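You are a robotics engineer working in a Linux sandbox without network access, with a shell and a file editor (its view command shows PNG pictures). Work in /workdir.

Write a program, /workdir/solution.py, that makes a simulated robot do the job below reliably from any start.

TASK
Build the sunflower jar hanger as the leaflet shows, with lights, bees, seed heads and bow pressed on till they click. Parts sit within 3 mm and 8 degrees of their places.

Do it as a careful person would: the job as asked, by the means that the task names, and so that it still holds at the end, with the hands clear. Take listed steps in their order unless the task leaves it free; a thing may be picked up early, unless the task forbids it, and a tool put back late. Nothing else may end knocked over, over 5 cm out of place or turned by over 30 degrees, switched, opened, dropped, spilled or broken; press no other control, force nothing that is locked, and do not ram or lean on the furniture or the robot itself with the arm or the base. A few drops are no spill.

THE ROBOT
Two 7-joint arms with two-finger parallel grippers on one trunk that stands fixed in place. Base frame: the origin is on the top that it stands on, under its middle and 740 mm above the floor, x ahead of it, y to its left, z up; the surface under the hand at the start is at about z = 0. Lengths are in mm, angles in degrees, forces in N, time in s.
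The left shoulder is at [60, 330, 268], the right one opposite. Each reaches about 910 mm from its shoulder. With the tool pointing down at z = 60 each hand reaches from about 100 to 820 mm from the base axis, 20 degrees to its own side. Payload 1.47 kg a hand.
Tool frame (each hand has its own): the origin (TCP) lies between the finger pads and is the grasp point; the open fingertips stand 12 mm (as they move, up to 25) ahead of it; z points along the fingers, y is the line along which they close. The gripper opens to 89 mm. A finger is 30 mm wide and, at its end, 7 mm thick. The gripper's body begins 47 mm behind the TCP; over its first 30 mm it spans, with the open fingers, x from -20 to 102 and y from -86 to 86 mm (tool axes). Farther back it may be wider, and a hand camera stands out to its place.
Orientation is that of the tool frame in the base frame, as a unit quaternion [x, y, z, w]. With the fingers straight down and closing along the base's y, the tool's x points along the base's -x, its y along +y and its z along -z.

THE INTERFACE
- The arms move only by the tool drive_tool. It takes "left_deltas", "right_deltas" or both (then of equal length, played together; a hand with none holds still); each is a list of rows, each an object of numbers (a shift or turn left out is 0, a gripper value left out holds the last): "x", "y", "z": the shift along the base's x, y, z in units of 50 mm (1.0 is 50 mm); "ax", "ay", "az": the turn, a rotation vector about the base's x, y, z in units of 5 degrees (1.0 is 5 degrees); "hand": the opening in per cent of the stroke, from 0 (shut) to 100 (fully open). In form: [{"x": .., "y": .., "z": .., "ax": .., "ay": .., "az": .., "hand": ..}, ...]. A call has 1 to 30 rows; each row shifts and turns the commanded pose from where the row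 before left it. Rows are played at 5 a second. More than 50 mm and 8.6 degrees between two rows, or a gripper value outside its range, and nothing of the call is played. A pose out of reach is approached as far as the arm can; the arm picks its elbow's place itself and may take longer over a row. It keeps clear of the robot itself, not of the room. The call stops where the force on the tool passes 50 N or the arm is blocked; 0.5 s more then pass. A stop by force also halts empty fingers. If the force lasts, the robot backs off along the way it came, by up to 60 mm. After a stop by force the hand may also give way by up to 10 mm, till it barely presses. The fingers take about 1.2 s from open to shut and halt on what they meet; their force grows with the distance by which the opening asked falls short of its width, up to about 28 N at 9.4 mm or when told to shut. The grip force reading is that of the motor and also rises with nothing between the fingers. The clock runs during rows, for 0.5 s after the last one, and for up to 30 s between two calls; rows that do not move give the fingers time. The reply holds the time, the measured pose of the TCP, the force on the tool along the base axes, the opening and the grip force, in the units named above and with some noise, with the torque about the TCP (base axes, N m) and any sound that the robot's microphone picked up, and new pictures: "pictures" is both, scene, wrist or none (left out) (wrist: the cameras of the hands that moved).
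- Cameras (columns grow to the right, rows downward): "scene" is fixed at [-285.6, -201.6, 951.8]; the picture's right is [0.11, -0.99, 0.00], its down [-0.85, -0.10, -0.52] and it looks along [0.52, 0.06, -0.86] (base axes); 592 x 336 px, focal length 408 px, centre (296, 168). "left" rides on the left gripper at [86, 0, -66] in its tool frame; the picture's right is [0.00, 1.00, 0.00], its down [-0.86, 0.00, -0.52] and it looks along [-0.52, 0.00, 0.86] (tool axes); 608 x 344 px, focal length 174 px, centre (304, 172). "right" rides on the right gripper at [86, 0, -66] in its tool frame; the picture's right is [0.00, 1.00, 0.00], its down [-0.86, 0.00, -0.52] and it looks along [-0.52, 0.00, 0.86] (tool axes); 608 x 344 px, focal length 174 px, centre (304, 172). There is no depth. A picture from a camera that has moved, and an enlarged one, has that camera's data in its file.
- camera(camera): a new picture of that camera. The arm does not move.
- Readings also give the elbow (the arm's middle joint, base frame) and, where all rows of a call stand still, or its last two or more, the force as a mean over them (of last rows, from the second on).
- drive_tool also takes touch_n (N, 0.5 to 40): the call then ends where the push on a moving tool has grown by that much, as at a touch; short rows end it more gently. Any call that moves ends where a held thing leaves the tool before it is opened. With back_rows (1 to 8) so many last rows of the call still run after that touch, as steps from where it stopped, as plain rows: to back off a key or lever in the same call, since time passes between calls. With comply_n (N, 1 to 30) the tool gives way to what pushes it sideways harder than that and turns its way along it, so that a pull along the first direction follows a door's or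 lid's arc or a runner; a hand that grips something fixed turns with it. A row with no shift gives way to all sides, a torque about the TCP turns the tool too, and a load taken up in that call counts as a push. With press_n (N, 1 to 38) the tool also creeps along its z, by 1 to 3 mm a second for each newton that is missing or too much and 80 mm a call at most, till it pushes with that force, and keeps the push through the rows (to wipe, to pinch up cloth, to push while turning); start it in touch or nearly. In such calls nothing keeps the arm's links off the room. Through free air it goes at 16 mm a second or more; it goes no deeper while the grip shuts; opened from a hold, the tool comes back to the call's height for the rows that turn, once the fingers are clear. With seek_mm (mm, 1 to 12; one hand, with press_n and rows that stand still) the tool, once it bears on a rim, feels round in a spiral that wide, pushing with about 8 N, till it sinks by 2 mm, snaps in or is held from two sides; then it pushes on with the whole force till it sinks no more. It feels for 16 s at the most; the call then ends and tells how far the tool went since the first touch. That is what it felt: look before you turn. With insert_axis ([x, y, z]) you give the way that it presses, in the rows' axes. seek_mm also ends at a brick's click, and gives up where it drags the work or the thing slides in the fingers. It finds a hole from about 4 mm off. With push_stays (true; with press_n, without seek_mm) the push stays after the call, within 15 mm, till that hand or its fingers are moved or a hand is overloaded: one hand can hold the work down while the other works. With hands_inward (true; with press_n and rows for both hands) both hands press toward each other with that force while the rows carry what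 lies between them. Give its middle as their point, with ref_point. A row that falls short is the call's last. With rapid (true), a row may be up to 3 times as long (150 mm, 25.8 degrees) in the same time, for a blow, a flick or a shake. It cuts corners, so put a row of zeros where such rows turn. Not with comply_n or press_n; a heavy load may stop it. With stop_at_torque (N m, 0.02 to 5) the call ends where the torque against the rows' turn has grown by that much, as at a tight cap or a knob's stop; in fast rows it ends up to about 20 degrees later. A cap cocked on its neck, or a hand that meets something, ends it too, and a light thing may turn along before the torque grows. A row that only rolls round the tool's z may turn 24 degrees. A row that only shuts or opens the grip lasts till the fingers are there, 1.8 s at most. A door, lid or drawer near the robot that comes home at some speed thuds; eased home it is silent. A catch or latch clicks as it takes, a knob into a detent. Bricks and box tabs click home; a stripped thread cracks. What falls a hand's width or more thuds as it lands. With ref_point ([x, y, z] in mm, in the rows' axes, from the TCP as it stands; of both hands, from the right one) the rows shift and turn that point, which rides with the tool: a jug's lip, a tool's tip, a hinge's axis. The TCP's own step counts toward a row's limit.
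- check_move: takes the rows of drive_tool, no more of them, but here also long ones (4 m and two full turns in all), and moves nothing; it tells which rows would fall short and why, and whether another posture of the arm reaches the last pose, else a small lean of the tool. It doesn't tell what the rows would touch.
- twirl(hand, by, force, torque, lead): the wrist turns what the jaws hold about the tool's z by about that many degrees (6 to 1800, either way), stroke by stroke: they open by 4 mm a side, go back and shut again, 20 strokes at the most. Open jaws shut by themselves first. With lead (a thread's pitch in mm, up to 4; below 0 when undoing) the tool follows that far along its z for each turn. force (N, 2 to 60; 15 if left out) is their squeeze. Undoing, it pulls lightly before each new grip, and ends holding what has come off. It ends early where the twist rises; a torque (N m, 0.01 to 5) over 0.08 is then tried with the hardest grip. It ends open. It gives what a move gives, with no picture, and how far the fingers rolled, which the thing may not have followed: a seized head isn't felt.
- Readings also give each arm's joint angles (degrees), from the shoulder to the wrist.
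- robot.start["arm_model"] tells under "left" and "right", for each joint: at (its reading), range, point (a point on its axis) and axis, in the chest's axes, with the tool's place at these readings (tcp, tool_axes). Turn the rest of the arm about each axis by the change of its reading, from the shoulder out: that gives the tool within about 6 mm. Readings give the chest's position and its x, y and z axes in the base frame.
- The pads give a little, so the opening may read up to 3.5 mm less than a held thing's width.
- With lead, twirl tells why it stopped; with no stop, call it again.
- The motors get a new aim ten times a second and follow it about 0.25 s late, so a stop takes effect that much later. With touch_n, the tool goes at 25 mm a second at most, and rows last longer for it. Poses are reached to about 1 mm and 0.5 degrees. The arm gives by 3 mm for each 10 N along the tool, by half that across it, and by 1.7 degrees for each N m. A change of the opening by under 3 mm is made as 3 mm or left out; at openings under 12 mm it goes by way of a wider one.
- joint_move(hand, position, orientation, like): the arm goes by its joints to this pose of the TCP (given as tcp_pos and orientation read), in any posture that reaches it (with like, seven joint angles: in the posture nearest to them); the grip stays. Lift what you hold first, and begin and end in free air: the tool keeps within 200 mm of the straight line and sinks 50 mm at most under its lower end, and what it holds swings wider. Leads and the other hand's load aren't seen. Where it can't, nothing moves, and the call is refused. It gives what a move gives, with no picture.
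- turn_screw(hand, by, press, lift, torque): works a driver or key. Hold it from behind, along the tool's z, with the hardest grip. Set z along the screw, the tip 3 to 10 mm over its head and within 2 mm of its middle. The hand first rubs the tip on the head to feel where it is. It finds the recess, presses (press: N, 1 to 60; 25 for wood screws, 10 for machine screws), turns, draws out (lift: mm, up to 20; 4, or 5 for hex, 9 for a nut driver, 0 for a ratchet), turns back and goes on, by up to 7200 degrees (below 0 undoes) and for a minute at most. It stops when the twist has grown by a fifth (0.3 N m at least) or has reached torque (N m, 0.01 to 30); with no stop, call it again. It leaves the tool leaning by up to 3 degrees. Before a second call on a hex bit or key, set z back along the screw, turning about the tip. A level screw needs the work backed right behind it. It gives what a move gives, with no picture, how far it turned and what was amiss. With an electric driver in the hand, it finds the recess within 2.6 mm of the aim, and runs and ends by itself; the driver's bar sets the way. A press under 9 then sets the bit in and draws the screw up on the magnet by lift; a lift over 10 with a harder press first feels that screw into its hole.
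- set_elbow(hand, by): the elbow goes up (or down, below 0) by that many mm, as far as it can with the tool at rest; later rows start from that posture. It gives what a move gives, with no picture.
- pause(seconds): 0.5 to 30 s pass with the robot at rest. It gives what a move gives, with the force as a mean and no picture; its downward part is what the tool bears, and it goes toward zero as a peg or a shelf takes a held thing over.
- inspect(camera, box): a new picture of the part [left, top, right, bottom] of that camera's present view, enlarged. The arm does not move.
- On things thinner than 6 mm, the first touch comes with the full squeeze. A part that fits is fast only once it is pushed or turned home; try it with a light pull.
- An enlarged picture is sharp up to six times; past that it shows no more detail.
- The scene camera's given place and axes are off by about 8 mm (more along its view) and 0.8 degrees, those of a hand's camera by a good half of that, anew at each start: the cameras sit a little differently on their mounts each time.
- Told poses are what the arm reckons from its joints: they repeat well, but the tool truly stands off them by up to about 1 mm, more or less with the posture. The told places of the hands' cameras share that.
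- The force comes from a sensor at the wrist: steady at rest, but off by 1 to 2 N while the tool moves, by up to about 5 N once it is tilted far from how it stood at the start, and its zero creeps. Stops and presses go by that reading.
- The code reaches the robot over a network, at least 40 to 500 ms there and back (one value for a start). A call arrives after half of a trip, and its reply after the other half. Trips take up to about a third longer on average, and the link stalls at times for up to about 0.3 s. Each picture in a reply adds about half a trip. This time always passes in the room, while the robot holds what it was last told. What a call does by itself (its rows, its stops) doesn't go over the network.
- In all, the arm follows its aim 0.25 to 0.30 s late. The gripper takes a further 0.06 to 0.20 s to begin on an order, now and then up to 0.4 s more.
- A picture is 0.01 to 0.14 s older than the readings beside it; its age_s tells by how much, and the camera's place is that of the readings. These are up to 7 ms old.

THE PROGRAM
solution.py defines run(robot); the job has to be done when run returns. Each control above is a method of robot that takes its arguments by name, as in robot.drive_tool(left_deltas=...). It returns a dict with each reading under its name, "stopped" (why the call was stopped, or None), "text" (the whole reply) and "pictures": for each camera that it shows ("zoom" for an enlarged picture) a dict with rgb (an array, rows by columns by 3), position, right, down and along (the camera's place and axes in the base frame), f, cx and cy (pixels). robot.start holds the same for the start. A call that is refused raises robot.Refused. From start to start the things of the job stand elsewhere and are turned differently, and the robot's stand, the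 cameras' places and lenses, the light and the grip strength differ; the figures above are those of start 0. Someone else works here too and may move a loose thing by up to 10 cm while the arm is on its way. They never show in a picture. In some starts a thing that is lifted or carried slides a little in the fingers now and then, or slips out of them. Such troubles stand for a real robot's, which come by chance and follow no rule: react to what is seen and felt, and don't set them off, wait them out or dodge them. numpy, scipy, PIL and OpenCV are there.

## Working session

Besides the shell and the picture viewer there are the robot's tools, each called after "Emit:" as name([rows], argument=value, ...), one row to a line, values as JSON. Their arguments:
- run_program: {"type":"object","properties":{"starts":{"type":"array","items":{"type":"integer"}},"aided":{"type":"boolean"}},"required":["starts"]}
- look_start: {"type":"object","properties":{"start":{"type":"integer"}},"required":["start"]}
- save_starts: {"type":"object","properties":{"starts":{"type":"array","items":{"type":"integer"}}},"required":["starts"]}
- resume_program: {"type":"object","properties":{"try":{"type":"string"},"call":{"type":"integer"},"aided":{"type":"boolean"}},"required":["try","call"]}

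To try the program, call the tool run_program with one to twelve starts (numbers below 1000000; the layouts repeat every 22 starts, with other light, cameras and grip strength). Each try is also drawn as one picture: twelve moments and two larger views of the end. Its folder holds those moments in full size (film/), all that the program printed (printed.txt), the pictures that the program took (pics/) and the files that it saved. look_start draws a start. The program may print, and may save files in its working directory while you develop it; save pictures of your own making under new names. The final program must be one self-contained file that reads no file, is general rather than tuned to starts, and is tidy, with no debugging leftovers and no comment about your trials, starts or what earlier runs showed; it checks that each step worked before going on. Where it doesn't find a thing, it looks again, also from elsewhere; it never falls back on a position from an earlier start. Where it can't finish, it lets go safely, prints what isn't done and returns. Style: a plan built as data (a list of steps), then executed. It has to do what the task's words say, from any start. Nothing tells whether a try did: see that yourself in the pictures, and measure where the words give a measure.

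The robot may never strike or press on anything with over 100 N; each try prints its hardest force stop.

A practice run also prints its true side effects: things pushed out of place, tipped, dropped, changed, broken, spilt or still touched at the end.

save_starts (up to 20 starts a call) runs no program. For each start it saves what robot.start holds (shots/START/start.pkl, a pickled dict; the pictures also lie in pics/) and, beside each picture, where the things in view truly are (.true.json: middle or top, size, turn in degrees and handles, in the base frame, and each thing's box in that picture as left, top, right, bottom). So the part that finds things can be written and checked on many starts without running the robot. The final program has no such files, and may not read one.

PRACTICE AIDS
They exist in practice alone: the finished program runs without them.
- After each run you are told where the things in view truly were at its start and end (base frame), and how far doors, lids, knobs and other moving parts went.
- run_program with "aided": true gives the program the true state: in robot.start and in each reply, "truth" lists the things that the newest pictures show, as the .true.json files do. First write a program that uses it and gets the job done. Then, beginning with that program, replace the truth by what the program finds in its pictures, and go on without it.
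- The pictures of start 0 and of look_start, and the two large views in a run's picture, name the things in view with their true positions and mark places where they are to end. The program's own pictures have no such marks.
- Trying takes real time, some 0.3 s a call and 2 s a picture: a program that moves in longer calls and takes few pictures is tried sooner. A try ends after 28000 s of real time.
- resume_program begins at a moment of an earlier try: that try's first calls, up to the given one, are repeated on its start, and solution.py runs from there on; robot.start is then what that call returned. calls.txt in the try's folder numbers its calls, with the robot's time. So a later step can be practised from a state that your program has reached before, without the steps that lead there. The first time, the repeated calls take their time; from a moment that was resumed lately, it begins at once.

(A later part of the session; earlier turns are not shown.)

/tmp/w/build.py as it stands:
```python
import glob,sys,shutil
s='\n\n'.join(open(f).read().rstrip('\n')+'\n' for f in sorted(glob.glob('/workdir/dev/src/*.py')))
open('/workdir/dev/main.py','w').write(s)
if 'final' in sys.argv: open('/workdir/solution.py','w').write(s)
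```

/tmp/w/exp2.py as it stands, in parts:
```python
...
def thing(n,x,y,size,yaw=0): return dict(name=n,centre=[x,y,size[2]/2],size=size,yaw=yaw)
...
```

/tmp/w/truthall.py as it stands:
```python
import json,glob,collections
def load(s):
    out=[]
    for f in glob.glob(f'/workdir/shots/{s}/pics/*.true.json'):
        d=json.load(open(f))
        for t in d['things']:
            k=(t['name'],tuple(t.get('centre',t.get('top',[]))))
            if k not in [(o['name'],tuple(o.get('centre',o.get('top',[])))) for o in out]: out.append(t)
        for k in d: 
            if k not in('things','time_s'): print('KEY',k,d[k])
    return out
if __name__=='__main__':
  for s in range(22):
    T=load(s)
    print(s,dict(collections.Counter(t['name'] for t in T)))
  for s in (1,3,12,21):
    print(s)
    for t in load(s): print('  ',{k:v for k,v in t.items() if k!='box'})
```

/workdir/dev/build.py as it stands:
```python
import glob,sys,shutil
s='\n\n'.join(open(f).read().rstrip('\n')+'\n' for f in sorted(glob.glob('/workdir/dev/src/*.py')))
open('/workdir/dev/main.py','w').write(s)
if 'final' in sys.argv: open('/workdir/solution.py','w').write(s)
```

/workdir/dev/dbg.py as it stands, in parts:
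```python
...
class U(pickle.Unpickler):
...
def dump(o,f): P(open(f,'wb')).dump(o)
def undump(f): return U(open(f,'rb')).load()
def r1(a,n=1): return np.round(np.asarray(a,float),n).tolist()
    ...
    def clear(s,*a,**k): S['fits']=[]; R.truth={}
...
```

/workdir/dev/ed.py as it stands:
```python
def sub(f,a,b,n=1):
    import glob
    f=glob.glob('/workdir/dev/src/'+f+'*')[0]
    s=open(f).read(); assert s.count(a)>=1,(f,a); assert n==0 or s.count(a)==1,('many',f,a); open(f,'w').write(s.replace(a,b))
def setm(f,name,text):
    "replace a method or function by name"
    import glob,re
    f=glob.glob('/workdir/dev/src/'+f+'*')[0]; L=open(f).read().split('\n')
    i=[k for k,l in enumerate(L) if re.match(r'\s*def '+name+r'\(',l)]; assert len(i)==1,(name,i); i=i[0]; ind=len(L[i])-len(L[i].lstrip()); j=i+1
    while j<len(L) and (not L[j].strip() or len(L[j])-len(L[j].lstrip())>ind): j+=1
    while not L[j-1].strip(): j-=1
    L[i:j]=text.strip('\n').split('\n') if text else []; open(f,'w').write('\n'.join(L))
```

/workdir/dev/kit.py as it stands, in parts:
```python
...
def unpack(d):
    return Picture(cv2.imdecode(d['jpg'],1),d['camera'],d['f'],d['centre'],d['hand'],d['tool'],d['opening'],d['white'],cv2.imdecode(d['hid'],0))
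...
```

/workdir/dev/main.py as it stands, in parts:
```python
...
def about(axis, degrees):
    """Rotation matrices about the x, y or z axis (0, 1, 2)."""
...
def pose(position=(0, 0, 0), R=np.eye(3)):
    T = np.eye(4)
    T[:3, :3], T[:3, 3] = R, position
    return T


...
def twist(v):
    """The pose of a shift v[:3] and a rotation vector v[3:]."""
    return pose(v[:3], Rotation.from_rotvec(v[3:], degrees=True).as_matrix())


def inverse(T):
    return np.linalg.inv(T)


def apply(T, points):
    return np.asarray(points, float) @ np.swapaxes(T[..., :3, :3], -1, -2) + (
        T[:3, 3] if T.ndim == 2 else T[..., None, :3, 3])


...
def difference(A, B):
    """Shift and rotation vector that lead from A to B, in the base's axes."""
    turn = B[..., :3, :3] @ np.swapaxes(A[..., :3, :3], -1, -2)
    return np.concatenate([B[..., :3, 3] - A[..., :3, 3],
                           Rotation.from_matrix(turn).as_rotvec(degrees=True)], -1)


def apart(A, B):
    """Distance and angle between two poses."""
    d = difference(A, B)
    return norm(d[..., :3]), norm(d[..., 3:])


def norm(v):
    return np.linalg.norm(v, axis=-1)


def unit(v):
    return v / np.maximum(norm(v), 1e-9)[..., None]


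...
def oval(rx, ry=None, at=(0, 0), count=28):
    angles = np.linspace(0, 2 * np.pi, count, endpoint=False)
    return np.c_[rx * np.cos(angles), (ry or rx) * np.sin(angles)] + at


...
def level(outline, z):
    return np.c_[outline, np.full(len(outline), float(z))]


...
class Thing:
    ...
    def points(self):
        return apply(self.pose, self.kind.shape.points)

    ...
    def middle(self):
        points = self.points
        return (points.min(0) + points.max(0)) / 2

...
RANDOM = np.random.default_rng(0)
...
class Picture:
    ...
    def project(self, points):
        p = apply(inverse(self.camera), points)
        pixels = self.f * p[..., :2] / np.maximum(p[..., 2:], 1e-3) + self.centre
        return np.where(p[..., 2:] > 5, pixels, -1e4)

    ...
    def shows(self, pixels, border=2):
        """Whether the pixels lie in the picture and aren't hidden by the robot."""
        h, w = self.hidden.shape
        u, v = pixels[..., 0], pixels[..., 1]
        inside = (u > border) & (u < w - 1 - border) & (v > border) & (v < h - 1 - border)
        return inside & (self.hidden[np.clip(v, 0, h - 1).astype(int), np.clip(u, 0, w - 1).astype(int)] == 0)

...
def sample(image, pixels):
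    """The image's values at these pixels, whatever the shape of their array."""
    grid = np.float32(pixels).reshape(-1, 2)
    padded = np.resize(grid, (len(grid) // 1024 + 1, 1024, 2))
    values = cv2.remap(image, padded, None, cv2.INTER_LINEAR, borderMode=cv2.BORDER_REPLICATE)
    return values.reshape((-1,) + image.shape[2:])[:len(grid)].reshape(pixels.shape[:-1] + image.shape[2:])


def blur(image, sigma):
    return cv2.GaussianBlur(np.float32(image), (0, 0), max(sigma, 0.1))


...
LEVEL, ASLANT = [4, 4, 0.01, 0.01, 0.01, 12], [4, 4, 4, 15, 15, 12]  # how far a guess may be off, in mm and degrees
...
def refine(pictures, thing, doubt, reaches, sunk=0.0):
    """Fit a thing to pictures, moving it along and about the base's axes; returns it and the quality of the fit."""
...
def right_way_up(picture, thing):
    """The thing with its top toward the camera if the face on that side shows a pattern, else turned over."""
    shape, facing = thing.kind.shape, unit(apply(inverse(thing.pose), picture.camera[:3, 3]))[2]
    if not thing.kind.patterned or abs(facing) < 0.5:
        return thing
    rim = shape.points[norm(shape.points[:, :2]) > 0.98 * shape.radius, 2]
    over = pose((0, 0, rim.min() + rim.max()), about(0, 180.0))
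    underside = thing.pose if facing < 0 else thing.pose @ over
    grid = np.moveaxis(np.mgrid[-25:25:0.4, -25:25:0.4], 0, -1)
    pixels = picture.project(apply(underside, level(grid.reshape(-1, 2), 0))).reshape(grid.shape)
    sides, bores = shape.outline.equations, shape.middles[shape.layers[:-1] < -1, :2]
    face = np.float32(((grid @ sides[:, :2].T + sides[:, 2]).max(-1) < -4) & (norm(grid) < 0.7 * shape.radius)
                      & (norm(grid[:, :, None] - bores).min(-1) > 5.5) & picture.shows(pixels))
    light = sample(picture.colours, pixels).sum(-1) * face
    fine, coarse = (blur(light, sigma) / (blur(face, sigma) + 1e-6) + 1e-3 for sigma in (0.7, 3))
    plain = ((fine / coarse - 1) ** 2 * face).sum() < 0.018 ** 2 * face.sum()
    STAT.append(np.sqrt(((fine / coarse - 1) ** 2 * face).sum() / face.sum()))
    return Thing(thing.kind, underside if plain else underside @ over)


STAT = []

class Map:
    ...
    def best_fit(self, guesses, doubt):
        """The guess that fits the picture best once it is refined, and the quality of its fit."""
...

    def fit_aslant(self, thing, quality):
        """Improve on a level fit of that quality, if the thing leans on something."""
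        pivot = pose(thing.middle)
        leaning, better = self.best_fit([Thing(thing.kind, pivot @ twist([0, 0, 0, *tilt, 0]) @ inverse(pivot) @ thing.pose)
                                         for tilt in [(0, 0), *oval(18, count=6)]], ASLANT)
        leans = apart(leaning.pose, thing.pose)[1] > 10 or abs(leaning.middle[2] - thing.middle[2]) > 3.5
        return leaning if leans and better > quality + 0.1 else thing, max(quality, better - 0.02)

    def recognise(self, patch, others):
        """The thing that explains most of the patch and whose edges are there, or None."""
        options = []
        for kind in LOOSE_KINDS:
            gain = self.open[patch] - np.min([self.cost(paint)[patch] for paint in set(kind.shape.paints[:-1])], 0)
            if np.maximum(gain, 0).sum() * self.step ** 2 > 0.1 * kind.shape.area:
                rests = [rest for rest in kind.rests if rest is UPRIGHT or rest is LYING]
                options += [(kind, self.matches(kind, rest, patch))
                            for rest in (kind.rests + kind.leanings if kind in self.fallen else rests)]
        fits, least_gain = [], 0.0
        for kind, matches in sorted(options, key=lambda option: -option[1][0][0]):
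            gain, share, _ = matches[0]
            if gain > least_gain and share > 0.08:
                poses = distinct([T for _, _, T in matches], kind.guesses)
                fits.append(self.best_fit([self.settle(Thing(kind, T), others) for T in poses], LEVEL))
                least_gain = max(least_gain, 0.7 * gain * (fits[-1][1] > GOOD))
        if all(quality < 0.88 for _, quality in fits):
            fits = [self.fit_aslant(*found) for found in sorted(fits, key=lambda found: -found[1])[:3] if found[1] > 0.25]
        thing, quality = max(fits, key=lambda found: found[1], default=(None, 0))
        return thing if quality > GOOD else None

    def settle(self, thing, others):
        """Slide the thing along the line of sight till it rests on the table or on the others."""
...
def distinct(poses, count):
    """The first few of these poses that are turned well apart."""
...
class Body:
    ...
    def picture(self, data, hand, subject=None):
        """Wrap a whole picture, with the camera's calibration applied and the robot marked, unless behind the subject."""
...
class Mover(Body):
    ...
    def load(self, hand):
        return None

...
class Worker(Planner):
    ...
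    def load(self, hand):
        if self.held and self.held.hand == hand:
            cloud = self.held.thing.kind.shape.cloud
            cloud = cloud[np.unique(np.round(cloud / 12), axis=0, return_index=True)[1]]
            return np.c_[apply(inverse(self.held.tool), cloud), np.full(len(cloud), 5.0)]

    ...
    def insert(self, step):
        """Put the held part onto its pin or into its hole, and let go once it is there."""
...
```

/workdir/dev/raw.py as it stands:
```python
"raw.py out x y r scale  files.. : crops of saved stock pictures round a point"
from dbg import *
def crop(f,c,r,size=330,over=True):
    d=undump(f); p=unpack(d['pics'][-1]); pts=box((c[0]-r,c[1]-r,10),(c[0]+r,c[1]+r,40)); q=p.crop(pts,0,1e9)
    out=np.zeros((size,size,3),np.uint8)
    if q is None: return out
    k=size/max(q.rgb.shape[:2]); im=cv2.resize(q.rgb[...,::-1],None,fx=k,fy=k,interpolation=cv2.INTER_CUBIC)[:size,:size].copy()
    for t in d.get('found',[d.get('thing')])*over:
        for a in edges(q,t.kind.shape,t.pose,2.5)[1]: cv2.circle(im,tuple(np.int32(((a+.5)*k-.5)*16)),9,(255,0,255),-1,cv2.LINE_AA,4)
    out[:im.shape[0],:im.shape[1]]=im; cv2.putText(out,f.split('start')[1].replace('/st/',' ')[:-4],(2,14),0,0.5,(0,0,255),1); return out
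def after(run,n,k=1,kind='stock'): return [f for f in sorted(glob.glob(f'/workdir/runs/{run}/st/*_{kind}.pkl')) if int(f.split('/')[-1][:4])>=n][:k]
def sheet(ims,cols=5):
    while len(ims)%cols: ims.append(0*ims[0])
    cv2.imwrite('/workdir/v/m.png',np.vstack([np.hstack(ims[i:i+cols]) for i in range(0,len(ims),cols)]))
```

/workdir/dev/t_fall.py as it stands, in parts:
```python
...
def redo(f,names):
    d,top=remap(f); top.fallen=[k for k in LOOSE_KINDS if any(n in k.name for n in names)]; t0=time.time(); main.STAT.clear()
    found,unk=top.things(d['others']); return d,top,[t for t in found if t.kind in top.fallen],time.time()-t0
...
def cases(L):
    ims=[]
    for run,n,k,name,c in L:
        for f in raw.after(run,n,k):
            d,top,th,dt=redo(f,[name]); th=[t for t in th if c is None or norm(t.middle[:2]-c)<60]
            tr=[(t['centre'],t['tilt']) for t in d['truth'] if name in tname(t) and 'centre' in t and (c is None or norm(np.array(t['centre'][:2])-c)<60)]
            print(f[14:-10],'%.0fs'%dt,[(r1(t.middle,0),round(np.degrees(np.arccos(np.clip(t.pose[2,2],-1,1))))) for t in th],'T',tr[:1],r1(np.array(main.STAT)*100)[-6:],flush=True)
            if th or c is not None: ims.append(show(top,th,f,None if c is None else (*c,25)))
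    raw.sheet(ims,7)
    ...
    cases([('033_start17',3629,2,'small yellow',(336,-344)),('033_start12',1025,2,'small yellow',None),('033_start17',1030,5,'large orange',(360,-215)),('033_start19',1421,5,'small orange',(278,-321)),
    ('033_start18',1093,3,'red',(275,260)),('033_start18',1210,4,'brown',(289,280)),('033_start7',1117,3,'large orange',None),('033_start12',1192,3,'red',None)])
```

View /workdir/v/m.png

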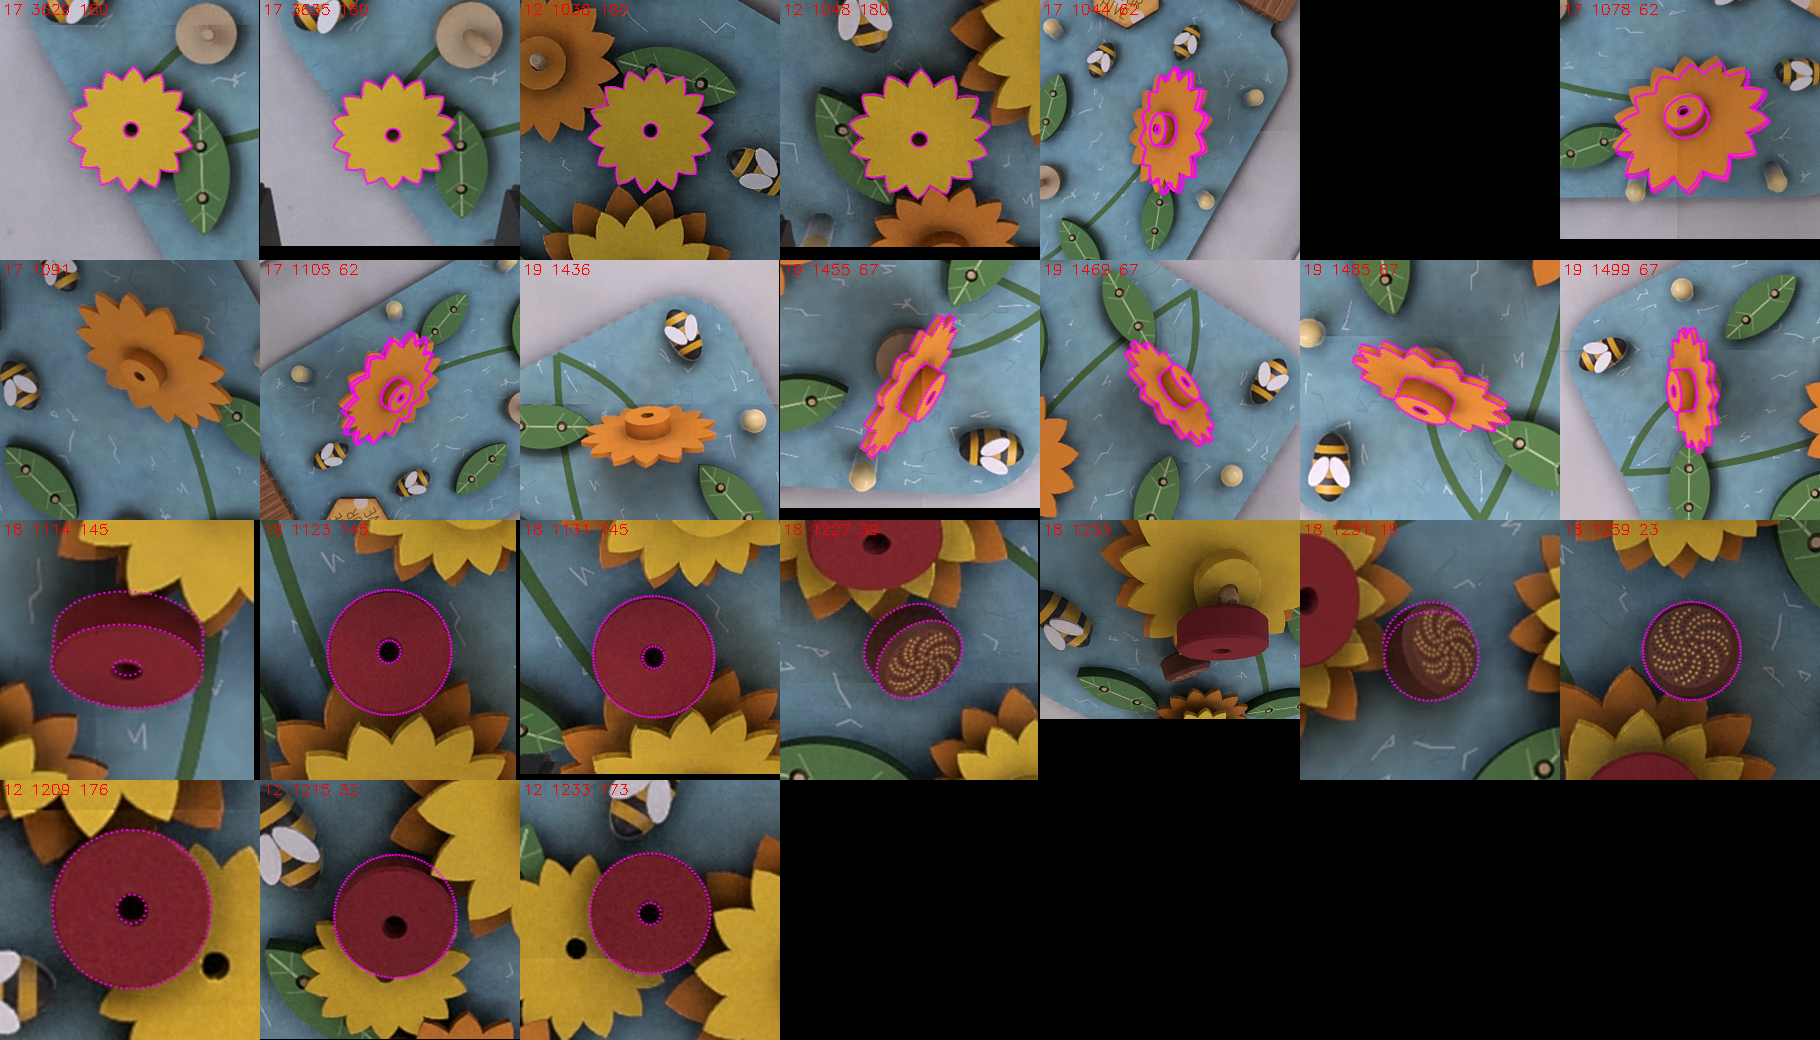

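```bash
cd /workdir/dev; cat > /tmp/e.py <<'E'
import sys; sys.path.insert(0,'/workdir/dev')
from ed import *
setm('50','fit_aslant','''
    def fit_aslant(self, thing, quality):
        """Improve on a fit of that quality, if the thing leans on something."""
        leaning = thing
        for tilt in (18, 22, 12) if thing.kind in self.fallen else (18,):
            pivot, spin = pose(leaning.middle), RANDOM.normal(0, 8, 6) * (thing.kind in self.fallen)
            turns = [pivot @ twist([0, 0, 0, *turn]) @ inverse(pivot) for turn in [(0, 0, 0), *np.c_[oval(tilt, count=6), spin]]]
            leaning, better = self.best_fit([Thing(thing.kind, turn @ leaning.pose) for turn in turns], ASLANT)
        leans = apart(leaning.pose, thing.pose)[1] > 10 or abs(leaning.middle[2] - thing.middle[2]) > 3.5
        return leaning if not thing.lies_level or leans and better > quality + 0.1 else thing, max(quality, better - 0.02)
''')
sub('50','''                fits.append(self.best_fit([self.settle(Thing(kind, T), others) for T in poses], LEVEL))
''','''                guesses = [self.settle(Thing(kind, T), others) for T in poses]
                fits.append(self.best_fit(guesses, LEVEL if guesses[0].lies_level else ASLANT))
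''')
sub('50','''                poses = distinct([T for _, _, T in matches], kind.guesses)
''','''                poses = distinct([T for _, _, T in matches], max(kind.guesses, 4 * (kind in self.fallen)))
''')
sub('50','''        if all(quality < 0.88 for _, quality in fits):
''','''        if all(quality < 0.88 or thing.kind in self.fallen for thing, quality in fits):
''')
sub('50','''        thing, quality = max(fits, key=lambda found: found[1], default=(None, 0))
''','''        thing, quality = max(fits, key=lambda found: found[1], default=(None, 0))
        QS.append([(t.kind.name[:12], round(np.degrees(np.arccos(np.clip(t.pose[2,2],-1,1)))), round(q,2)) for t,q in fits])
''')
sub('50','STAT = []','STAT, QS = [], []')
E
python3 /tmp/e.py; python3 build.py; sed -i "s/main.STAT.clear()/main.STAT.clear(); main.QS.clear()/; s/r1(np.array(main.STAT)\*100)\[-6:\]/[q for q in main.QS if any(name[:8] in a[0] for a in q)][:1]/; s/('033_start7',1117,3,'large orange',None)/('033_start7',1117,4,'large orange',(374,-228))/" t_fall.py; python3 t_fall.py | sed 's/np.float64//g' | cut -c5-230
```

```text
start17/st/3629 9s [([334.0, -346.0, 18.0], 180)] T [([336.0, -344.0, 18.0], 180)] [[('small yellow', 180, (1.06)), ('small yellow', 178, (1.04)), ('small yellow', 178, (1.03))]]
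start17/st/3635 2s [([336.0, -344.0, 17.0], 179)] T [([336.0, -344.0, 18.0], 180)] [[('small yellow', 179, (1.07)), ('small yellow', 180, (1.07)), ('small yellow', 179, (1.07))]]
start12/st/1038 6s [([186.0, -91.0, 21.0], 178)] T [([187.0, -91.0, 18.0], 180)] [[('small yellow', 178, (1.12)), ('small yellow', 180, (1.11)), ('small yellow', 178, (1.1))]]
start12/st/1048 2s [([185.0, -91.0, 16.0], 180)] T [([187.0, -91.0, 18.0], 180)] [[('small yellow', 180, (1.06)), ('small yellow', 180, (1.05)), ('small yellow', 179, (1.05))]]
start17/st/1044 6s [([379.0, -206.0, 52.0], 53)] T [([377.0, -207.0, 54.0], 54)] [[('large orange', 53, (1.01)), ('large orange', 53, (1.0)), ('large orange', 45, (0.32))]]
start17/st/1060 4s [] T [([377.0, -207.0, 54.0], 54)] []
start17/st/1078 7s [([379.0, -207.0, 52.0], 54)] T [([377.0, -207.0, 54.0], 54)] [[('large orange', 54, (1.01)), ('large orange', 54, (0.99)), ('large orange', 54, (0.98))]]
start17/st/1091 4s [([379.0, -206.0, 52.0], 53)] T [([377.0, -207.0, 54.0], 54)] [[('large orange', 53, (1.02)), ('large orange', 60, (0.34))]]
start17/st/1105 8s [([379.0, -206.0, 52.0], 54)] T [([377.0, -207.0, 54.0], 54)] [[('large orange', 54, (1.03)), ('large orange', 54, (1.02)), ('large orange', 54, (1.01))]]
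start19/st/1436 4s [([289.0, -301.0, 50.0], 67)] T [([287.0, -305.0, 52.0], 67)] [[('small orange', 67, (1.02))]]
start19/st/1455 4s [([289.0, -302.0, 50.0], 67)] T [([287.0, -305.0, 52.0], 67)] [[('small orange', 67, (0.94))]]
start19/st/1469 4s [([289.0, -301.0, 50.0], 67)] T [([287.0, -305.0, 52.0], 67)] [[('small orange', 67, (1.05))]]
start19/st/1485 2s [([289.0, -302.0, 49.0], 67)] T [([287.0, -305.0, 52.0], 67)] [[('small orange', 67, (1.02))]]
start19/st/1499 4s [([289.0, -302.0, 49.0], 67)] T [([287.0, -305.0, 52.0], 67)] [[('small orange', 67, (1.02))]]
start18/st/1114 3s [([275.0, 259.0, 24.0], 145)] T [] [[('red seed hea', 145, (0.88)), ('red seed hea', 145, (0.84)), ('red seed hea', 79, (0.84))]]
start18/st/1123 1s [([276.0, 261.0, 25.0], 148)] T [] [[('red seed hea', 148, (0.82)), ('red seed hea', 156, (0.8)), ('red seed hea', 152, (0.81))]]
start18/st/1131 1s [([276.0, 261.0, 26.0], 146)] T [] [[('red seed hea', 146, (0.83)), ('red seed hea', 147, (0.8)), ('red seed hea', 145, (0.78))]]
start18/st/1227 4s [([289.0, 278.0, 19.0], 39)] T [] [[('brown seed h', 39, (0.9)), ('brown seed h', 39, (0.89)), ('brown seed h', 39, (0.89))]]
start18/st/1233 2s [] T [] [[('brown seed h', 41, (0.66)), ('brown seed h', 121, (0.59)), ('brown seed h', 41, (0.64))]]
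start18/st/1251 3s [([289.0, 276.0, 20.0], 39)] T [] [[('brown seed h', 22, (0.84)), ('brown seed h', 39, (0.87)), ('brown seed h', 28, (0.81))]]
start18/st/1259 2s [([289.0, 277.0, 25.0], 27)] T [] [[('brown seed h', 27, (0.88)), ('brown seed h', 26, (0.85)), ('brown seed h', 27, (0.88))]]
start7/st/1132 5s [([375.0, -226.0, 41.0], 35)] T [([374.0, -228.0, 44.0], 35)] [[('large orange', 35, (1.02)), ('large orange', 35, (0.99)), ('large orange', 35, (1.0))]]
start7/st/1147 4s [] T [([374.0, -228.0, 44.0], 35)] []
start7/st/1162 2s [] T [([374.0, -228.0, 44.0], 35)] []
start7/st/1176 5s [([375.0, -226.0, 41.0], 35)] T [([374.0, -228.0, 44.0], 35)] [[('large orange', 35, (1.0)), ('large orange', 35, (0.98)), ('large orange', 35, (0.99))]]
start12/st/1209 4s [([207.0, -102.0, 29.0], 177)] T [] [[('red seed hea', 177, (0.83)), ('red seed hea', 176, (0.8)), ('red seed hea', 176, (0.8))]]
start12/st/1215 2s [([207.0, -102.0, 31.0], 33)] T [] [[('red seed hea', 33, (0.8)), ('red seed hea', 178, (0.78)), ('red seed hea', 178, (0.74))]]
start12/st/1233 7s [([207.0, -103.0, 29.0], 172)] T [] [[('red seed hea', 172, (0.84)), ('red seed hea', 177, (0.81)), ('red seed hea', 170, (0.81))]]
```

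View /workdir/v/m.png

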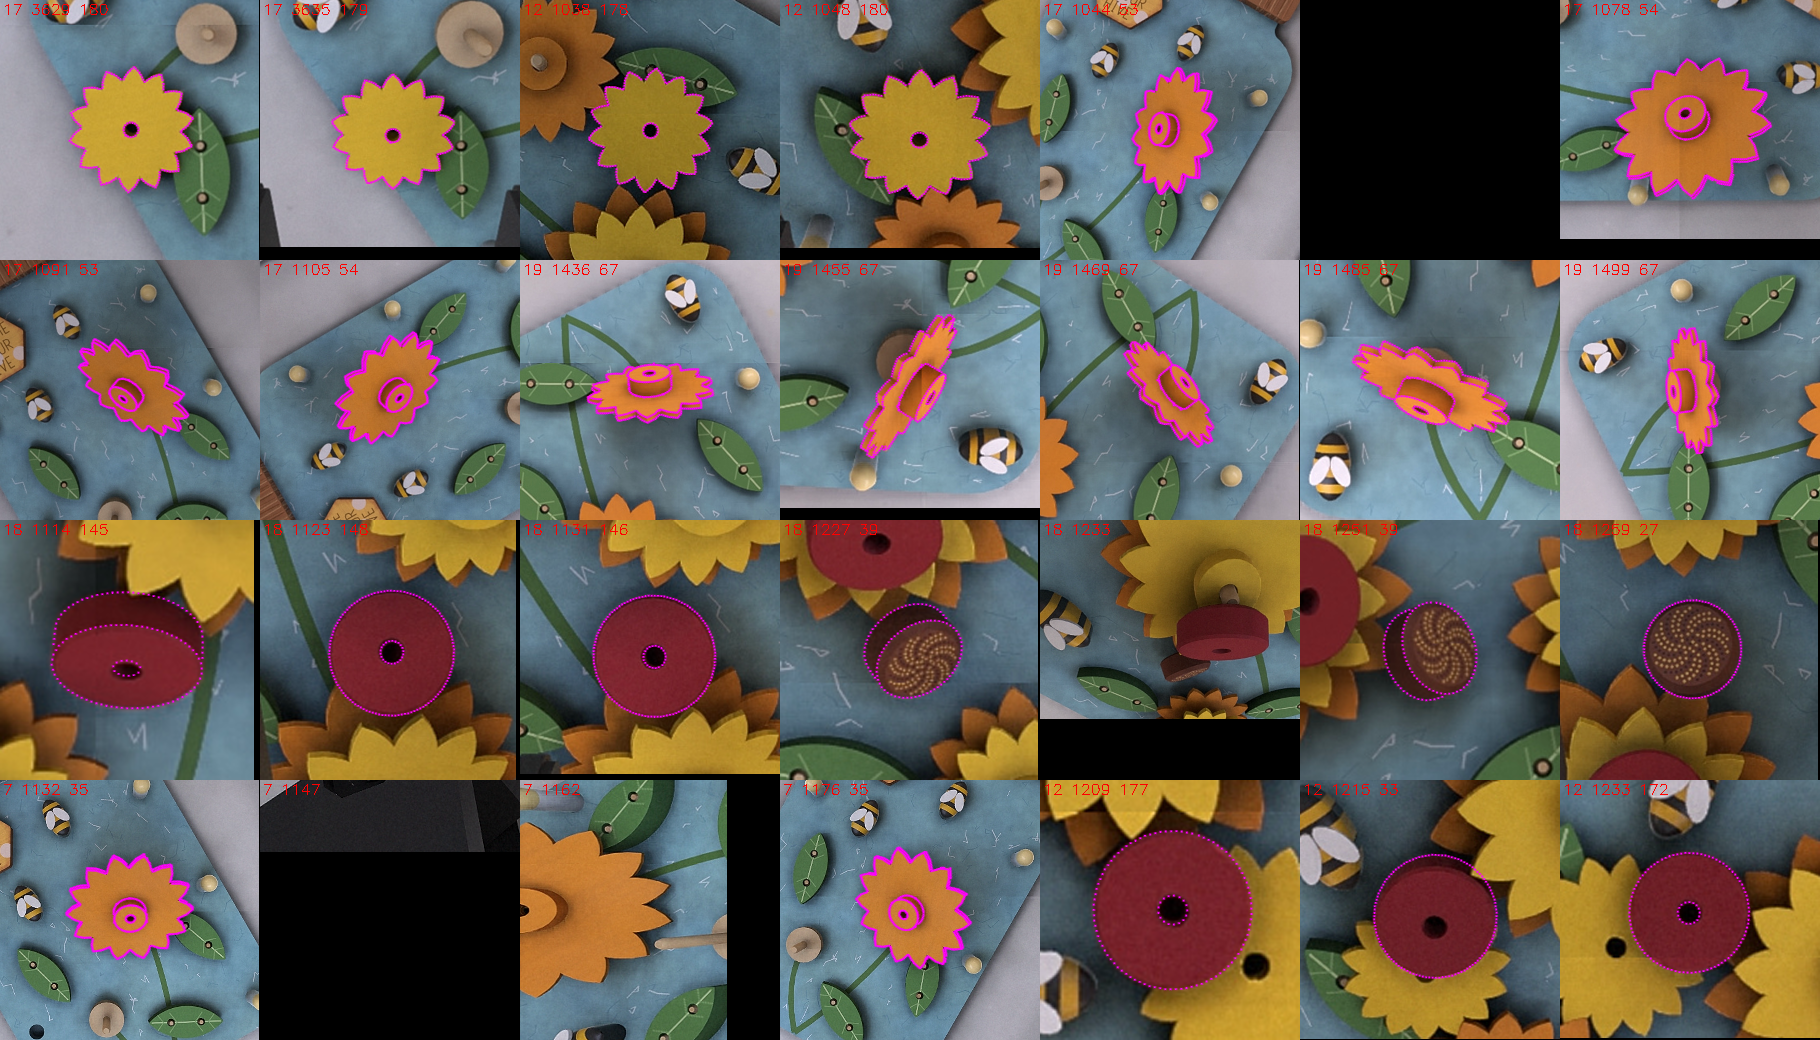

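```bash
cd /workdir/dev; cat > /tmp/e.py <<'E'
import sys; sys.path.insert(0,'/workdir/dev')
from ed import *
sub('50','''    sides, bores = shape.outline.equations, shape.middles[shape.layers[:-1] < -1, :2]
    face = np.float32(((grid @ sides[:, :2].T + sides[:, 2]).max(-1) < -4) & (norm(grid) < 0.7 * shape.radius)
                      & (norm(grid[:, :, None] - bores).min(-1) > 5.5) & picture.shows(pixels))
    light = sample(picture.colours, pixels).sum(-1) * face
    fine, coarse = (blur(light, sigma) / (blur(face, sigma) + 1e-6) + 1e-3 for sigma in (0.7, 3))
''','''    sides, light = shape.outline.equations, sample(picture.colours, pixels).sum(-1)
    face = ((grid @ sides[:, :2].T + sides[:, 2]).max(-1) < -4) & (norm(grid) < 0.7 * shape.radius)
    bores = blur(light < 0.72 * np.median(light[face]), 2.5) > 0.02
    face = np.float32(face & ~bores & picture.shows(pixels))
    fine, coarse = (blur(light * face, sigma) / (blur(face, sigma) + 1e-6) + 1e-3 for sigma in (0.7, 3))
''')
sub('50','''        thing, quality = max(fits, key=lambda found: found[1], default=(None, 0))
''','''        thing, quality = max(fits, key=lambda found: found[1] + 0.06 * found[0].lies_level, default=(None, 0))
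''')
E
python3 /tmp/e.py; python3 build.py; python3 t_fall.py | sed 's/np.float64//g' | cut -c5-200 | grep -v orange
cat > t_pat.py <<'E'
from t_stock import *
import collections
S=collections.defaultdict(list); Q=collections.defaultdict(list)
for f in sorted(glob.glob('/workdir/runs/031_*/st/*_held.pkl')+glob.glob('/workdir/runs/031_*/st/*_stock.pkl')[::2]):
    d=undump(f); ths=[t for t in d.get('found',[d.get('thing')]) if t.kind.patterned]
    if not ths: continue
    p=unpack(d['pics'][-1]); kind='held' if 'held' in f else 'far' if d['radius']>200 else 'near'
    if kind=='held': p.gloom=0.3
    for t in ths:
        main.STAT.clear(); right_way_up(p,t); n=t.kind.name.split()[-1]
        S[n,kind]+=[(100*s,f[14:]) for s in main.STAT]
        if n=='head':
            t2,q=refine([p],t,[2,2,1,2,2,2] if kind=='held' else LEVEL,(3,1.5,0.7)); Q[kind].append((q,d.get('q',0),*difference(t.pose,t2.pose)[:5]))
for k in sorted(S):
    v=sorted(S[k]); print(k,len(v),r1([x[0] for x in v[:4]]),'med %.1f'%v[len(v)//2][0],v[0][1])
for k,v in Q.items(): v=np.array(v); print(k,np.percentile(v[:,0],[0,10,50]),np.percentile(v[:,1],[0,10,50]),np.abs(v[:,2:]).max(0))
E
python3 t_pat.py
```

```text
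start17/st/3629 9s [([334.0, -346.0, 18.0], 180)] T [([336.0, -344.0, 18.0], 180)] [[('small yellow', 180, (1.06)), ('small yellow', 178, (1.04)), ('small yellow', 178, (1.03))]]
start17/st/3635 2s [([336.0, -344.0, 17.0], 179)] T [([336.0, -344.0, 18.0], 180)] [[('small yellow', 179, (1.07)), ('small yellow', 180, (1.07)), ('small yellow', 179, (1.07))]]
start12/st/1038 6s [([186.0, -91.0, 21.0], 178)] T [([187.0, -91.0, 18.0], 180)] [[('small yellow', 178, (1.12)), ('small yellow', 180, (1.11)), ('small yellow', 178, (1.1))]]
start12/st/1048 2s [([185.0, -91.0, 16.0], 180)] T [([187.0, -91.0, 18.0], 180)] [[('small yellow', 180, (1.06)), ('small yellow', 180, (1.05)), ('small yellow', 179, (1.05))]]
start17/st/1060 4s [] T [([377.0, -207.0, 54.0], 54)] []
start18/st/1114 3s [([275.0, 259.0, 24.0], 145)] T [] [[('red seed hea', 145, (0.88)), ('red seed hea', 145, (0.84)), ('red seed hea', 102, (0.84))]]
start18/st/1123 1s [([276.0, 261.0, 25.0], 148)] T [] [[('red seed hea', 148, (0.82)), ('red seed hea', 156, (0.8)), ('red seed hea', 152, (0.81))]]
start18/st/1131 2s [([276.0, 261.0, 26.0], 146)] T [] [[('red seed hea', 146, (0.83)), ('red seed hea', 147, (0.8)), ('red seed hea', 145, (0.78))]]
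start18/st/1227 5s [([289.0, 278.0, 19.0], 39)] T [] [[('brown seed h', 39, (0.9)), ('brown seed h', 39, (0.89)), ('brown seed h', 39, (0.89))]]
start18/st/1233 3s [] T [] [[('brown seed h', 41, (0.66)), ('brown seed h', 121, (0.6)), ('brown seed h', 41, (0.63))]]
start18/st/1251 3s [([289.0, 276.0, 20.0], 39)] T [] [[('brown seed h', 24, (0.84)), ('brown seed h', 39, (0.87)), ('brown seed h', 22, (0.83))]]
start18/st/1259 2s [([289.0, 278.0, 26.0], 28)] T [] [[('brown seed h', 28, (0.88)), ('brown seed h', 26, (0.86)), ('brown seed h', 29, (0.86))]]
start7/st/1147 4s [] T [([374.0, -228.0, 44.0], 35)] []
start7/st/1162 3s [] T [([374.0, -228.0, 44.0], 35)] []
start12/st/1209 4s [([207.0, -102.0, 28.0], 178)] T [] [[('red seed hea', 176, (0.83)), ('red seed hea', 178, (0.81)), ('red seed hea', 175, (0.81))]]
start12/st/1215 3s [([207.0, -103.0, 30.0], 177)] T [] [[('red seed hea', 177, (0.8)), ('red seed hea', 178, (0.78)), ('red seed hea', 178, (0.75))]]
start12/st/1233 8s [([207.0, -102.0, 28.0], 178)] T [] [[('red seed hea', 178, (0.84)), ('red seed hea', 175, (0.81)), ('red seed hea', 171, (0.81))]]
('band', 'far') 11 [4.9, 5.0, 5.1, 5.4] med 6.2 031_start0/st/0091_stock.pkl
('band', 'held') 12 [4.0, 4.2, 4.2, 4.5] med 4.9 031_start13/st/0290_held.pkl
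('band', 'near') 7 [2.5, 2.6, 2.9, 3.1] med 3.1 031_start13/st/0279_stock.pkl
('head', 'far') 20 [6.0, 8.1, 8.4, 8.6] med 9.8 031_start0/st/0253_stock.pkl
('head', 'held') 19 [6.7, 8.3, 10.9, 11.1] med 15.7 031_start1/st/1098_held.pkl
('head', 'near') 11 [8.0, 9.7, 11.3, 12.3] med 13.5 031_start21/st/1003_stock.pkl
('leaf', 'far') 18 [3.1, 4.4, 4.5, 5.0] med 6.0 031_start10/st/0107_stock.pkl
('leaf', 'held') 34 [6.1, 6.4, 6.4, 6.8] med 7.8 031_start0/st/0271_held.pkl
('leaf', 'near') 22 [5.2, 5.2, 5.3, 5.5] med 6.2 031_start18/st/0175_stock.pkl
('ring', 'far') 43 [0.9, 1.1, 1.1, 1.1] med 1.6 031_start0/st/0116_stock.pkl
('ring', 'held') 40 [2.1, 2.2, 2.3, 2.6] med 3.5 031_start21/st/0851_held.pkl
('ring', 'near') 24 [0.9, 0.9, 1.0, 1.0] med 1.5 031_start4/st/0859_stock.pkl
far [0.87 0.93 0.99] [0. 0. 0.] [0.09 0.17 0.   0.   0.  ]
held [0.74 0.74 0.87] [0.77 0.79 0.92] [0.62 0.54 0.53 0.9  0.77]
near [0.98 0.98 1.01] [0. 0. 0.] [0.07 0.09 0.   0.   0.  ]
```

```bash
cd /workdir/dev; python3 - <<'E'
from ed import *
sub('50','''    bores = blur(light < 0.72 * np.median(light[face]), 2.5) > 0.02
''','''    bores = cv2.distanceTransform(np.uint8(light > 0.45 * np.median(light[face])), cv2.DIST_L2, 3) < 9
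''')
E
python3 build.py; python3 t_pat.py | head -12; cat > t_v.py <<'E'
from t_fall import *
for run,n,k,name,c in [('033_start17',3629,3,'small yellow',(336,-344)),('033_start12',1025,3,'small yellow',None),('033_start17',1030,3,'large orange',(360,-215)),('033_start18',1093,3,'red',(275,260)),('033_start12',1192,4,'red',None)]:
    for f in raw.after(run,n,k):
        d,top,th,dt=redo(f,[name])
        for t in th: main.STAT.clear(); right_way_up(top.picture,t); print(f[14:-10],name,round(np.degrees(np.arccos(np.clip(t.pose[2,2],-1,1)))),r1(np.array(main.STAT)*100))
E
python3 t_v.py
```

```text
('band', 'far') 11 [4.9, 5.0, 5.1, 5.4] med 6.2 031_start0/st/0091_stock.pkl
('band', 'held') 12 [4.3, 4.4, 4.7, 4.7] med 5.2 031_start0/st/0339_held.pkl
('band', 'near') 7 [2.5, 2.6, 2.9, 3.1] med 3.1 031_start13/st/0279_stock.pkl
('head', 'far') 20 [6.1, 8.1, 8.4, 8.5] med 9.8 031_start0/st/0253_stock.pkl
('head', 'held') 19 [7.0, 8.4, 10.7, 11.2] med 16.2 031_start1/st/1098_held.pkl
('head', 'near') 11 [11.1, 11.3, 12.4, 12.4] med 14.2 031_start0/st/1083_stock.pkl
('leaf', 'far') 18 [3.0, 4.3, 4.4, 4.9] med 5.9 031_start10/st/0107_stock.pkl
('leaf', 'held') 34 [5.9, 6.1, 6.2, 6.4] med 7.5 031_start0/st/0271_held.pkl
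('leaf', 'near') 22 [4.9, 5.0, 5.2, 5.4] med 6.1 031_start18/st/0175_stock.pkl
('ring', 'far') 43 [1.7, 1.7, 1.8, 1.9] med 2.9 031_start19/st/0572_stock.pkl
('ring', 'held') 40 [2.4, 2.7, 2.8, 2.9] med 3.9 031_start0/st/0993_held.pkl
('ring', 'near') 24 [1.4, 1.5, 1.8, 1.9] med 2.2 031_start4/st/0893_stock.pkl
033_start17/st/3629 small yellow 180 [0.5]
033_start17/st/3635 small yellow 179 [0.5]
033_start17/st/3647 small yellow 179 [0.5]
033_start12/st/1038 small yellow 178 [0.8]
033_start12/st/1048 small yellow 180 [0.7]
033_start12/st/1060 small yellow 180 [0.7]
033_start17/st/1044 large orange 53 [2.0]
033_start17/st/1078 large orange 54 [2.6]
033_start18/st/1114 red 145 [0.5]
033_start18/st/1123 red 154 [1.1]
033_start18/st/1131 red 146 [1.1]
033_start12/st/1209 red 178 [1.3]
033_start12/st/1215 red 178 [1.3]
033_start12/st/1233 red 173 [1.4]
033_start12/st/1239 red 175 [1.5]
```

```bash
cd /workdir/dev; cat > t_v.py <<'E'
from t_fall import *
import collections
data=[]
def grab(p,thing,top):
    shape=thing.kind.shape; facing=unit(apply(inverse(thing.pose),p.camera[:3,3]))[2]
    if abs(facing)<.5: return
    rim = shape.points[norm(shape.points[:, :2]) > 0.98 * shape.radius, 2]; over = pose((0, 0, rim.min() + rim.max()), about(0, 180.0)); underside = thing.pose if facing < 0 else thing.pose @ over
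    grid = np.moveaxis(np.mgrid[-25:25:0.4, -25:25:0.4], 0, -1); pixels = p.project(apply(underside, level(grid.reshape(-1, 2), 0))).reshape(grid.shape)
    sides, light = shape.outline.equations, sample(p.colours, pixels).sum(-1)
    face = ((grid @ sides[:, :2].T + sides[:, 2]).max(-1) < -4) & (norm(grid) < 0.7 * shape.radius)
    data.append((thing.kind.name.split()[-1],top,light,face,p.shows(pixels)))
for f in sorted(glob.glob('/workdir/runs/03[13]_*/st/*_held.pkl')+glob.glob('/workdir/runs/031_*/st/*_stock.pkl')[::2]):
    d=undump(f); ths=[t for t in d.get('found',[d.get('thing')]) if t.kind.patterned and not ('033' in f and 'head' in t.kind.name)]
    if ths: p=unpack(d['pics'][-1])
    for t in ths: grab(p,t,True)
for run,n,k,name,c in [('033_start17',3629,3,'small yellow',(336,-344)),('033_start12',1025,4,'small yellow',None),('033_start18',1093,3,'red',(275,260)),('033_start12',1192,5,'red',None)]:
    for f in raw.after(run,n,k):
        d,top,th,dt=redo(f,[name])
        for t in th: grab(top.picture,t,False)
pickle.dump(data,open('/tmp/pat.pkl','wb'))
E
python3 t_v.py; cat > t_v.py <<'E'
from kit import *
import collections
data=pickle.load(open('/tmp/pat.pkl','rb'))
for dark,dist in ((0.45,9),(0.3,9),(0.3,11)):
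  for sg in ((0.7,3),(1,6),(1.5,10),(1,16)):
    S=collections.defaultdict(list)
    for n,top,light,face,shows in data:
        b=cv2.distanceTransform(np.uint8(light>dark*np.median(light[face])),cv2.DIST_L2,3)<dist; f=np.float32(face&~b&shows)
        fine,coarse=(blur(light*f,s)/(blur(f,s)+1e-6)+1e-3 for s in sg); S[n,top].append(100*np.sqrt(((fine/coarse-1)**2*f).sum()/f.sum()))
    print(dark,dist,sg,'tops',{k[0]:round(float(min(v)),1) for k,v in S.items() if k[1]},'under',{k[0]:round(float(max(v)),1) for k,v in S.items() if not k[1]})
E
python3 t_v.py
```

```text
0.45 9 (0.7, 3) tops {'ring': 1.4, 'band': 2.5, 'leaf': 3.0, 'head': 6.1} under {'ring': 0.8, 'head': 1.5}
0.45 9 (1, 6) tops {'ring': 2.8, 'band': 4.3, 'leaf': 6.1, 'head': 6.0} under {'ring': 0.9, 'head': 1.6}
0.45 9 (1.5, 10) tops {'ring': 4.0, 'band': 4.7, 'leaf': 6.8, 'head': 4.9} under {'ring': 0.9, 'head': 1.5}
0.45 9 (1, 16) tops {'ring': 5.3, 'band': 5.4, 'leaf': 8.5, 'head': 7.0} under {'ring': 1.2, 'head': 2.1}
0.3 9 (0.7, 3) tops {'ring': 2.2, 'band': 2.5, 'leaf': 3.0, 'head': 6.1} under {'ring': 0.8, 'head': 1.5}
0.3 9 (1, 6) tops {'ring': 4.3, 'band': 4.3, 'leaf': 6.1, 'head': 6.0} under {'ring': 0.9, 'head': 1.6}
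0.3 9 (1.5, 10) tops {'ring': 5.9, 'band': 4.7, 'leaf': 6.8, 'head': 5.0} under {'ring': 0.9, 'head': 1.5}
0.3 9 (1, 16) tops {'ring': 7.7, 'band': 5.4, 'leaf': 8.6, 'head': 7.2} under {'ring': 1.2, 'head': 2.2}
0.3 11 (0.7, 3) tops {'ring': 2.1, 'band': 2.5, 'leaf': 3.0, 'head': 6.1} under {'ring': 0.7, 'head': 1.5}
0.3 11 (1, 6) tops {'ring': 4.0, 'band': 4.3, 'leaf': 6.0, 'head': 6.0} under {'ring': 0.9, 'head': 1.6}
0.3 11 (1.5, 10) tops {'ring': 5.6, 'band': 4.7, 'leaf': 6.4, 'head': 4.9} under {'ring': 0.9, 'head': 1.5}
0.3 11 (1, 16) tops {'ring': 7.3, 'band': 5.4, 'leaf': 8.1, 'head': 7.0} under {'ring': 1.2, 'head': 2.1}
```

```bash
cd /workdir; awk -F'[][ ]' '$2+0>=1251' runs/033_start18/trace.txt | cut -c1-230 | grep -v TROUBLE | head -16; awk '$1+0>=1264 && $1+0<=1282' runs/033_start18/log.txt | cut -c1-330; grep -n "STROKE *=" dev/src/*
```

```text
[1251 1700s]   stock [305.0, 268.0] 444.0 cpu5 found ['rack[382.0, 560.0]', 'red seed head[316.0, 244.0]ASLANT', 'brown seed head[289.0, 276.0]ASLANT'] unk 6 known 4
[1251 1700s]  plan brown seed head cpu2 brown seed head@[289.4, 276.5, 18.7] y4.2 l10.4 right c6.3 tilt16 open 40.2 ease 1.0  
[1259 1722s]   stock [289.0, 276.0] 69.1 cpu1 found ['brown seed head@[289.3, 277.0, 24.1] y-1.4 l16.8 '] unk 4 known 4
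[1265 1733s]   picked w 28.5
[1273 1745s]   held q0.98 n 13 moved [-1.6, 0.5, -0.7, -1.0, -15.8, -0.1] w 28.5 brown seed head@[235.8, 299.6, 70.3] y64.5 l15.8 
[1274 1745s]   board q0.79 n 1 moved [-0.8, -0.8, 0.1] [-0.0, 0.05, -0.01]
[1274 1745s] PRINT brown seed head: the brown seed head or the board has shifted
[1283 1759s]   held q1.00 n 1 moved [-0.1, 0.7, 0.5, -0.0, -0.2, -0.0] w 28.5 brown seed head@[234.1, 299.3, 70.7] y3.5 l0.4 
[1284 1759s]   board q0.82 n 1 moved [0.5, 0.3, -0.1] [0.01, -0.04, -0.02]
[1287 1765s]   lower F 4 left 5.0 off [0.5, -0.2] F [1.6, -0.4, -0.8]
[1288 1782s]   in True at [0.5, 1.7, 0.7]
[1291 1783s]   sits brown seed head True q0.94 rel [-1.4, 0.4, 1.0, 0.2, 0.2, -0.2] brown seed head@[233.9, 300.8, 52.8] y3.3 l0.3 
[1293 1787s]   pressplan right tilt0 ease 0.0
[1297 1794s] PRINT brown seed head: the left arm was stopped on its way: it fell short
[1297 1794s]   pressplan right tilt0 ease 0.0
[1301 1801s] PRINT brown seed head: the left arm was stopped on its way: stopped in row 3 (left hand): the arm was blocked (upper arm on the other arm); the commanded pose is now the measured one
1264 1731.9 drive_tool {'right_deltas': (1, {})} [274.9, 280.3, 44.3] q [89.5, 43.7, -20.9, 91.2, 10.0, 39.7, -81.8] F [1.4, -0.1, -0.5] w 28.5  
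1265 1733.4 drive_tool {'right_deltas': (4, {'z': 0.3})} [275.1, 280.8, 104.7] q [91.1, 38.3, -23.2, 89.7, 8.9, 46.6, -81.8] F [1.0, 0.2, -0.8] w 28.5  
1266 1735.6 joint_move {'hand': 'left', 'position': [64.7, 727.9, 507.3], 'like': [-88.0, -5.1, -1.0, 75.2, -0.5, 109.9, -135.9]} [64.4, 729.0, 507.1] q [-83.3, -4.6, -5.2, 74.5, -0.9, 110.3, -135.5] F [-0.6, -1.4, -1.0] w 88.8  
1267 1737.9 joint_move {'hand': 'left', 'position': [-412.0, 602.5, 367.9], 'like': [-150.0, 15.0, -0.0, 75.0, -0.0, 90.0, -135.9]} [-412.3, 602.7, 367.5] q [-146.6, 15.1, -4.3, 75.0, 1.3, 89.9, -136.5] F [-0.3, -1.3, -0.7] w 88.8  
1268 1739.9 joint_move {'hand': 'right', 'position': [275.6, 280.8, 204.3], 'like': [91.7, 32.1, -25.1, 82.5, 6.6, 59.7, -137.3]} [275.5, 281.1, 204.2] q [88.6, 31.3, -20.8, 82.7, 3.8, 59.3, -135.6] F [1.2, -0.2, -0.7] w 28.5  
1269 1741.4 joint_move {'hand': 'right', 'position': [227.9, 294.5, 134.7], 'like': [66.2, 47.3, 11.9, 63.0, -3.5, 76.6, -137.8]} [227.2, 294.8, 134.8] q [65.4, 47.6, 13.5, 62.7, -4.7, 76.8, -137.2] F [1.4, 0.4, -0.6] w 28.5  
1270 1743.8 drive_tool {'right_deltas': (3, {'x': 0.005, 'y': -0.002, 'z': -0.274, 'ax': 0.001, 'ay': -0.001, 'az': 0.003}), 'touch_n': 8} [228.4, 294.5, 93.3] q [65.0, 49.6, 13.5, 66.1, -5.3, 71.5, -137.2] F [1.3, 0.0, -0.8] w 28.5  
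1271 1744.9 pause {'seconds': 0.5}  
1272 None camera {'camera': 'right'}  
1273 None inspect {'camera': 'right', 'box': [245, 187, 363, 254]}  
1274 None inspect {'camera': 'right', 'box': [160, 121, 449, 285]}  
1275 1747.7 joint_move {'hand': 'left', 'position': [-122.9, 771.5, 443.8], 'like': [-109.9, 5.0, -3.2, 75.1, 0.9, 99.9, -136.5]} [-121.5, 771.8, 444.3] q [-111.7, 5.1, -1.2, 74.8, 0.9, 100.1, -136.4] F [0.2, -1.7, -1.5] w 88.8  
1276 1750.1 joint_move {'hand': 'left', 'position': [162.3, 714.9, 507.2], 'like': [-73.2, -5.0, -2.2, 75.0, 0.6, 110.0, -136.5]} [160.9, 715.5, 506.9] q [-72.1, -5.0, -3.3, 75.1, 0.3, 109.9, -136.4] F [-0.7, -1.3, -1.2] w 88.8  
1277 1752.4 joint_move {'hand': 'left', 'position': [272.3, 330.0, 588.3], 'like': [-0.0, -25.0, -0.0, 75.0, -0.0, 130.0, -136.5]} [271.0, 329.9, 587.9] q [2.4, -25.2, -1.0, 75.2, -0.7, 130.1, -135.5] F [0.5, -2.4, -1.5] w 88.8  
1278 1754.2 joint_move {'hand': 'right', 'position': [351.8, 191.0, 184.9], 'like': [66.8, 41.5, -5.7, 63.2, -2.9, 89.7, -92.9]} [351.7, 191.3, 184.7] q [64.1, 41.4, -1.1, 63.3, -6.0, 89.7, -91.3] F [1.6, -0.3, -0.4] w 28.5  
1279 1755.8 joint_move {'hand': 'right', 'position': [232.4, 299.4, 136.1], 'like': [79.9, 42.4, -19.1, 75.4, 39.7, 69.6, -104.5]} [232.6, 299.3, 136.4] q [77.1, 42.0, -15.0, 75.4, 36.9, 68.8, -103.0] F [1.4, -0.3, -0.7] w 28.5  
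1280 1758.2 drive_tool {'right_deltas': (3, {'x': -0.001, 'y': 0.001, 'z': -0.275, 'ax': 0.016, 'ay': -0.015, 'az': 0.01}), 'touch_n': 8} [231.7, 299.6, 94.9] q [76.7, 44.4, -13.4, 77.9, 37.7, 63.6, -105.3] F [1.3, -0.1, -0.3] w 28.5  
1281 1759.3 pause {'seconds': 0.5}  
1282 None camera {'camera': 'right'}  
dev/src/20_arm.py:12:STROKE = 88.9
```

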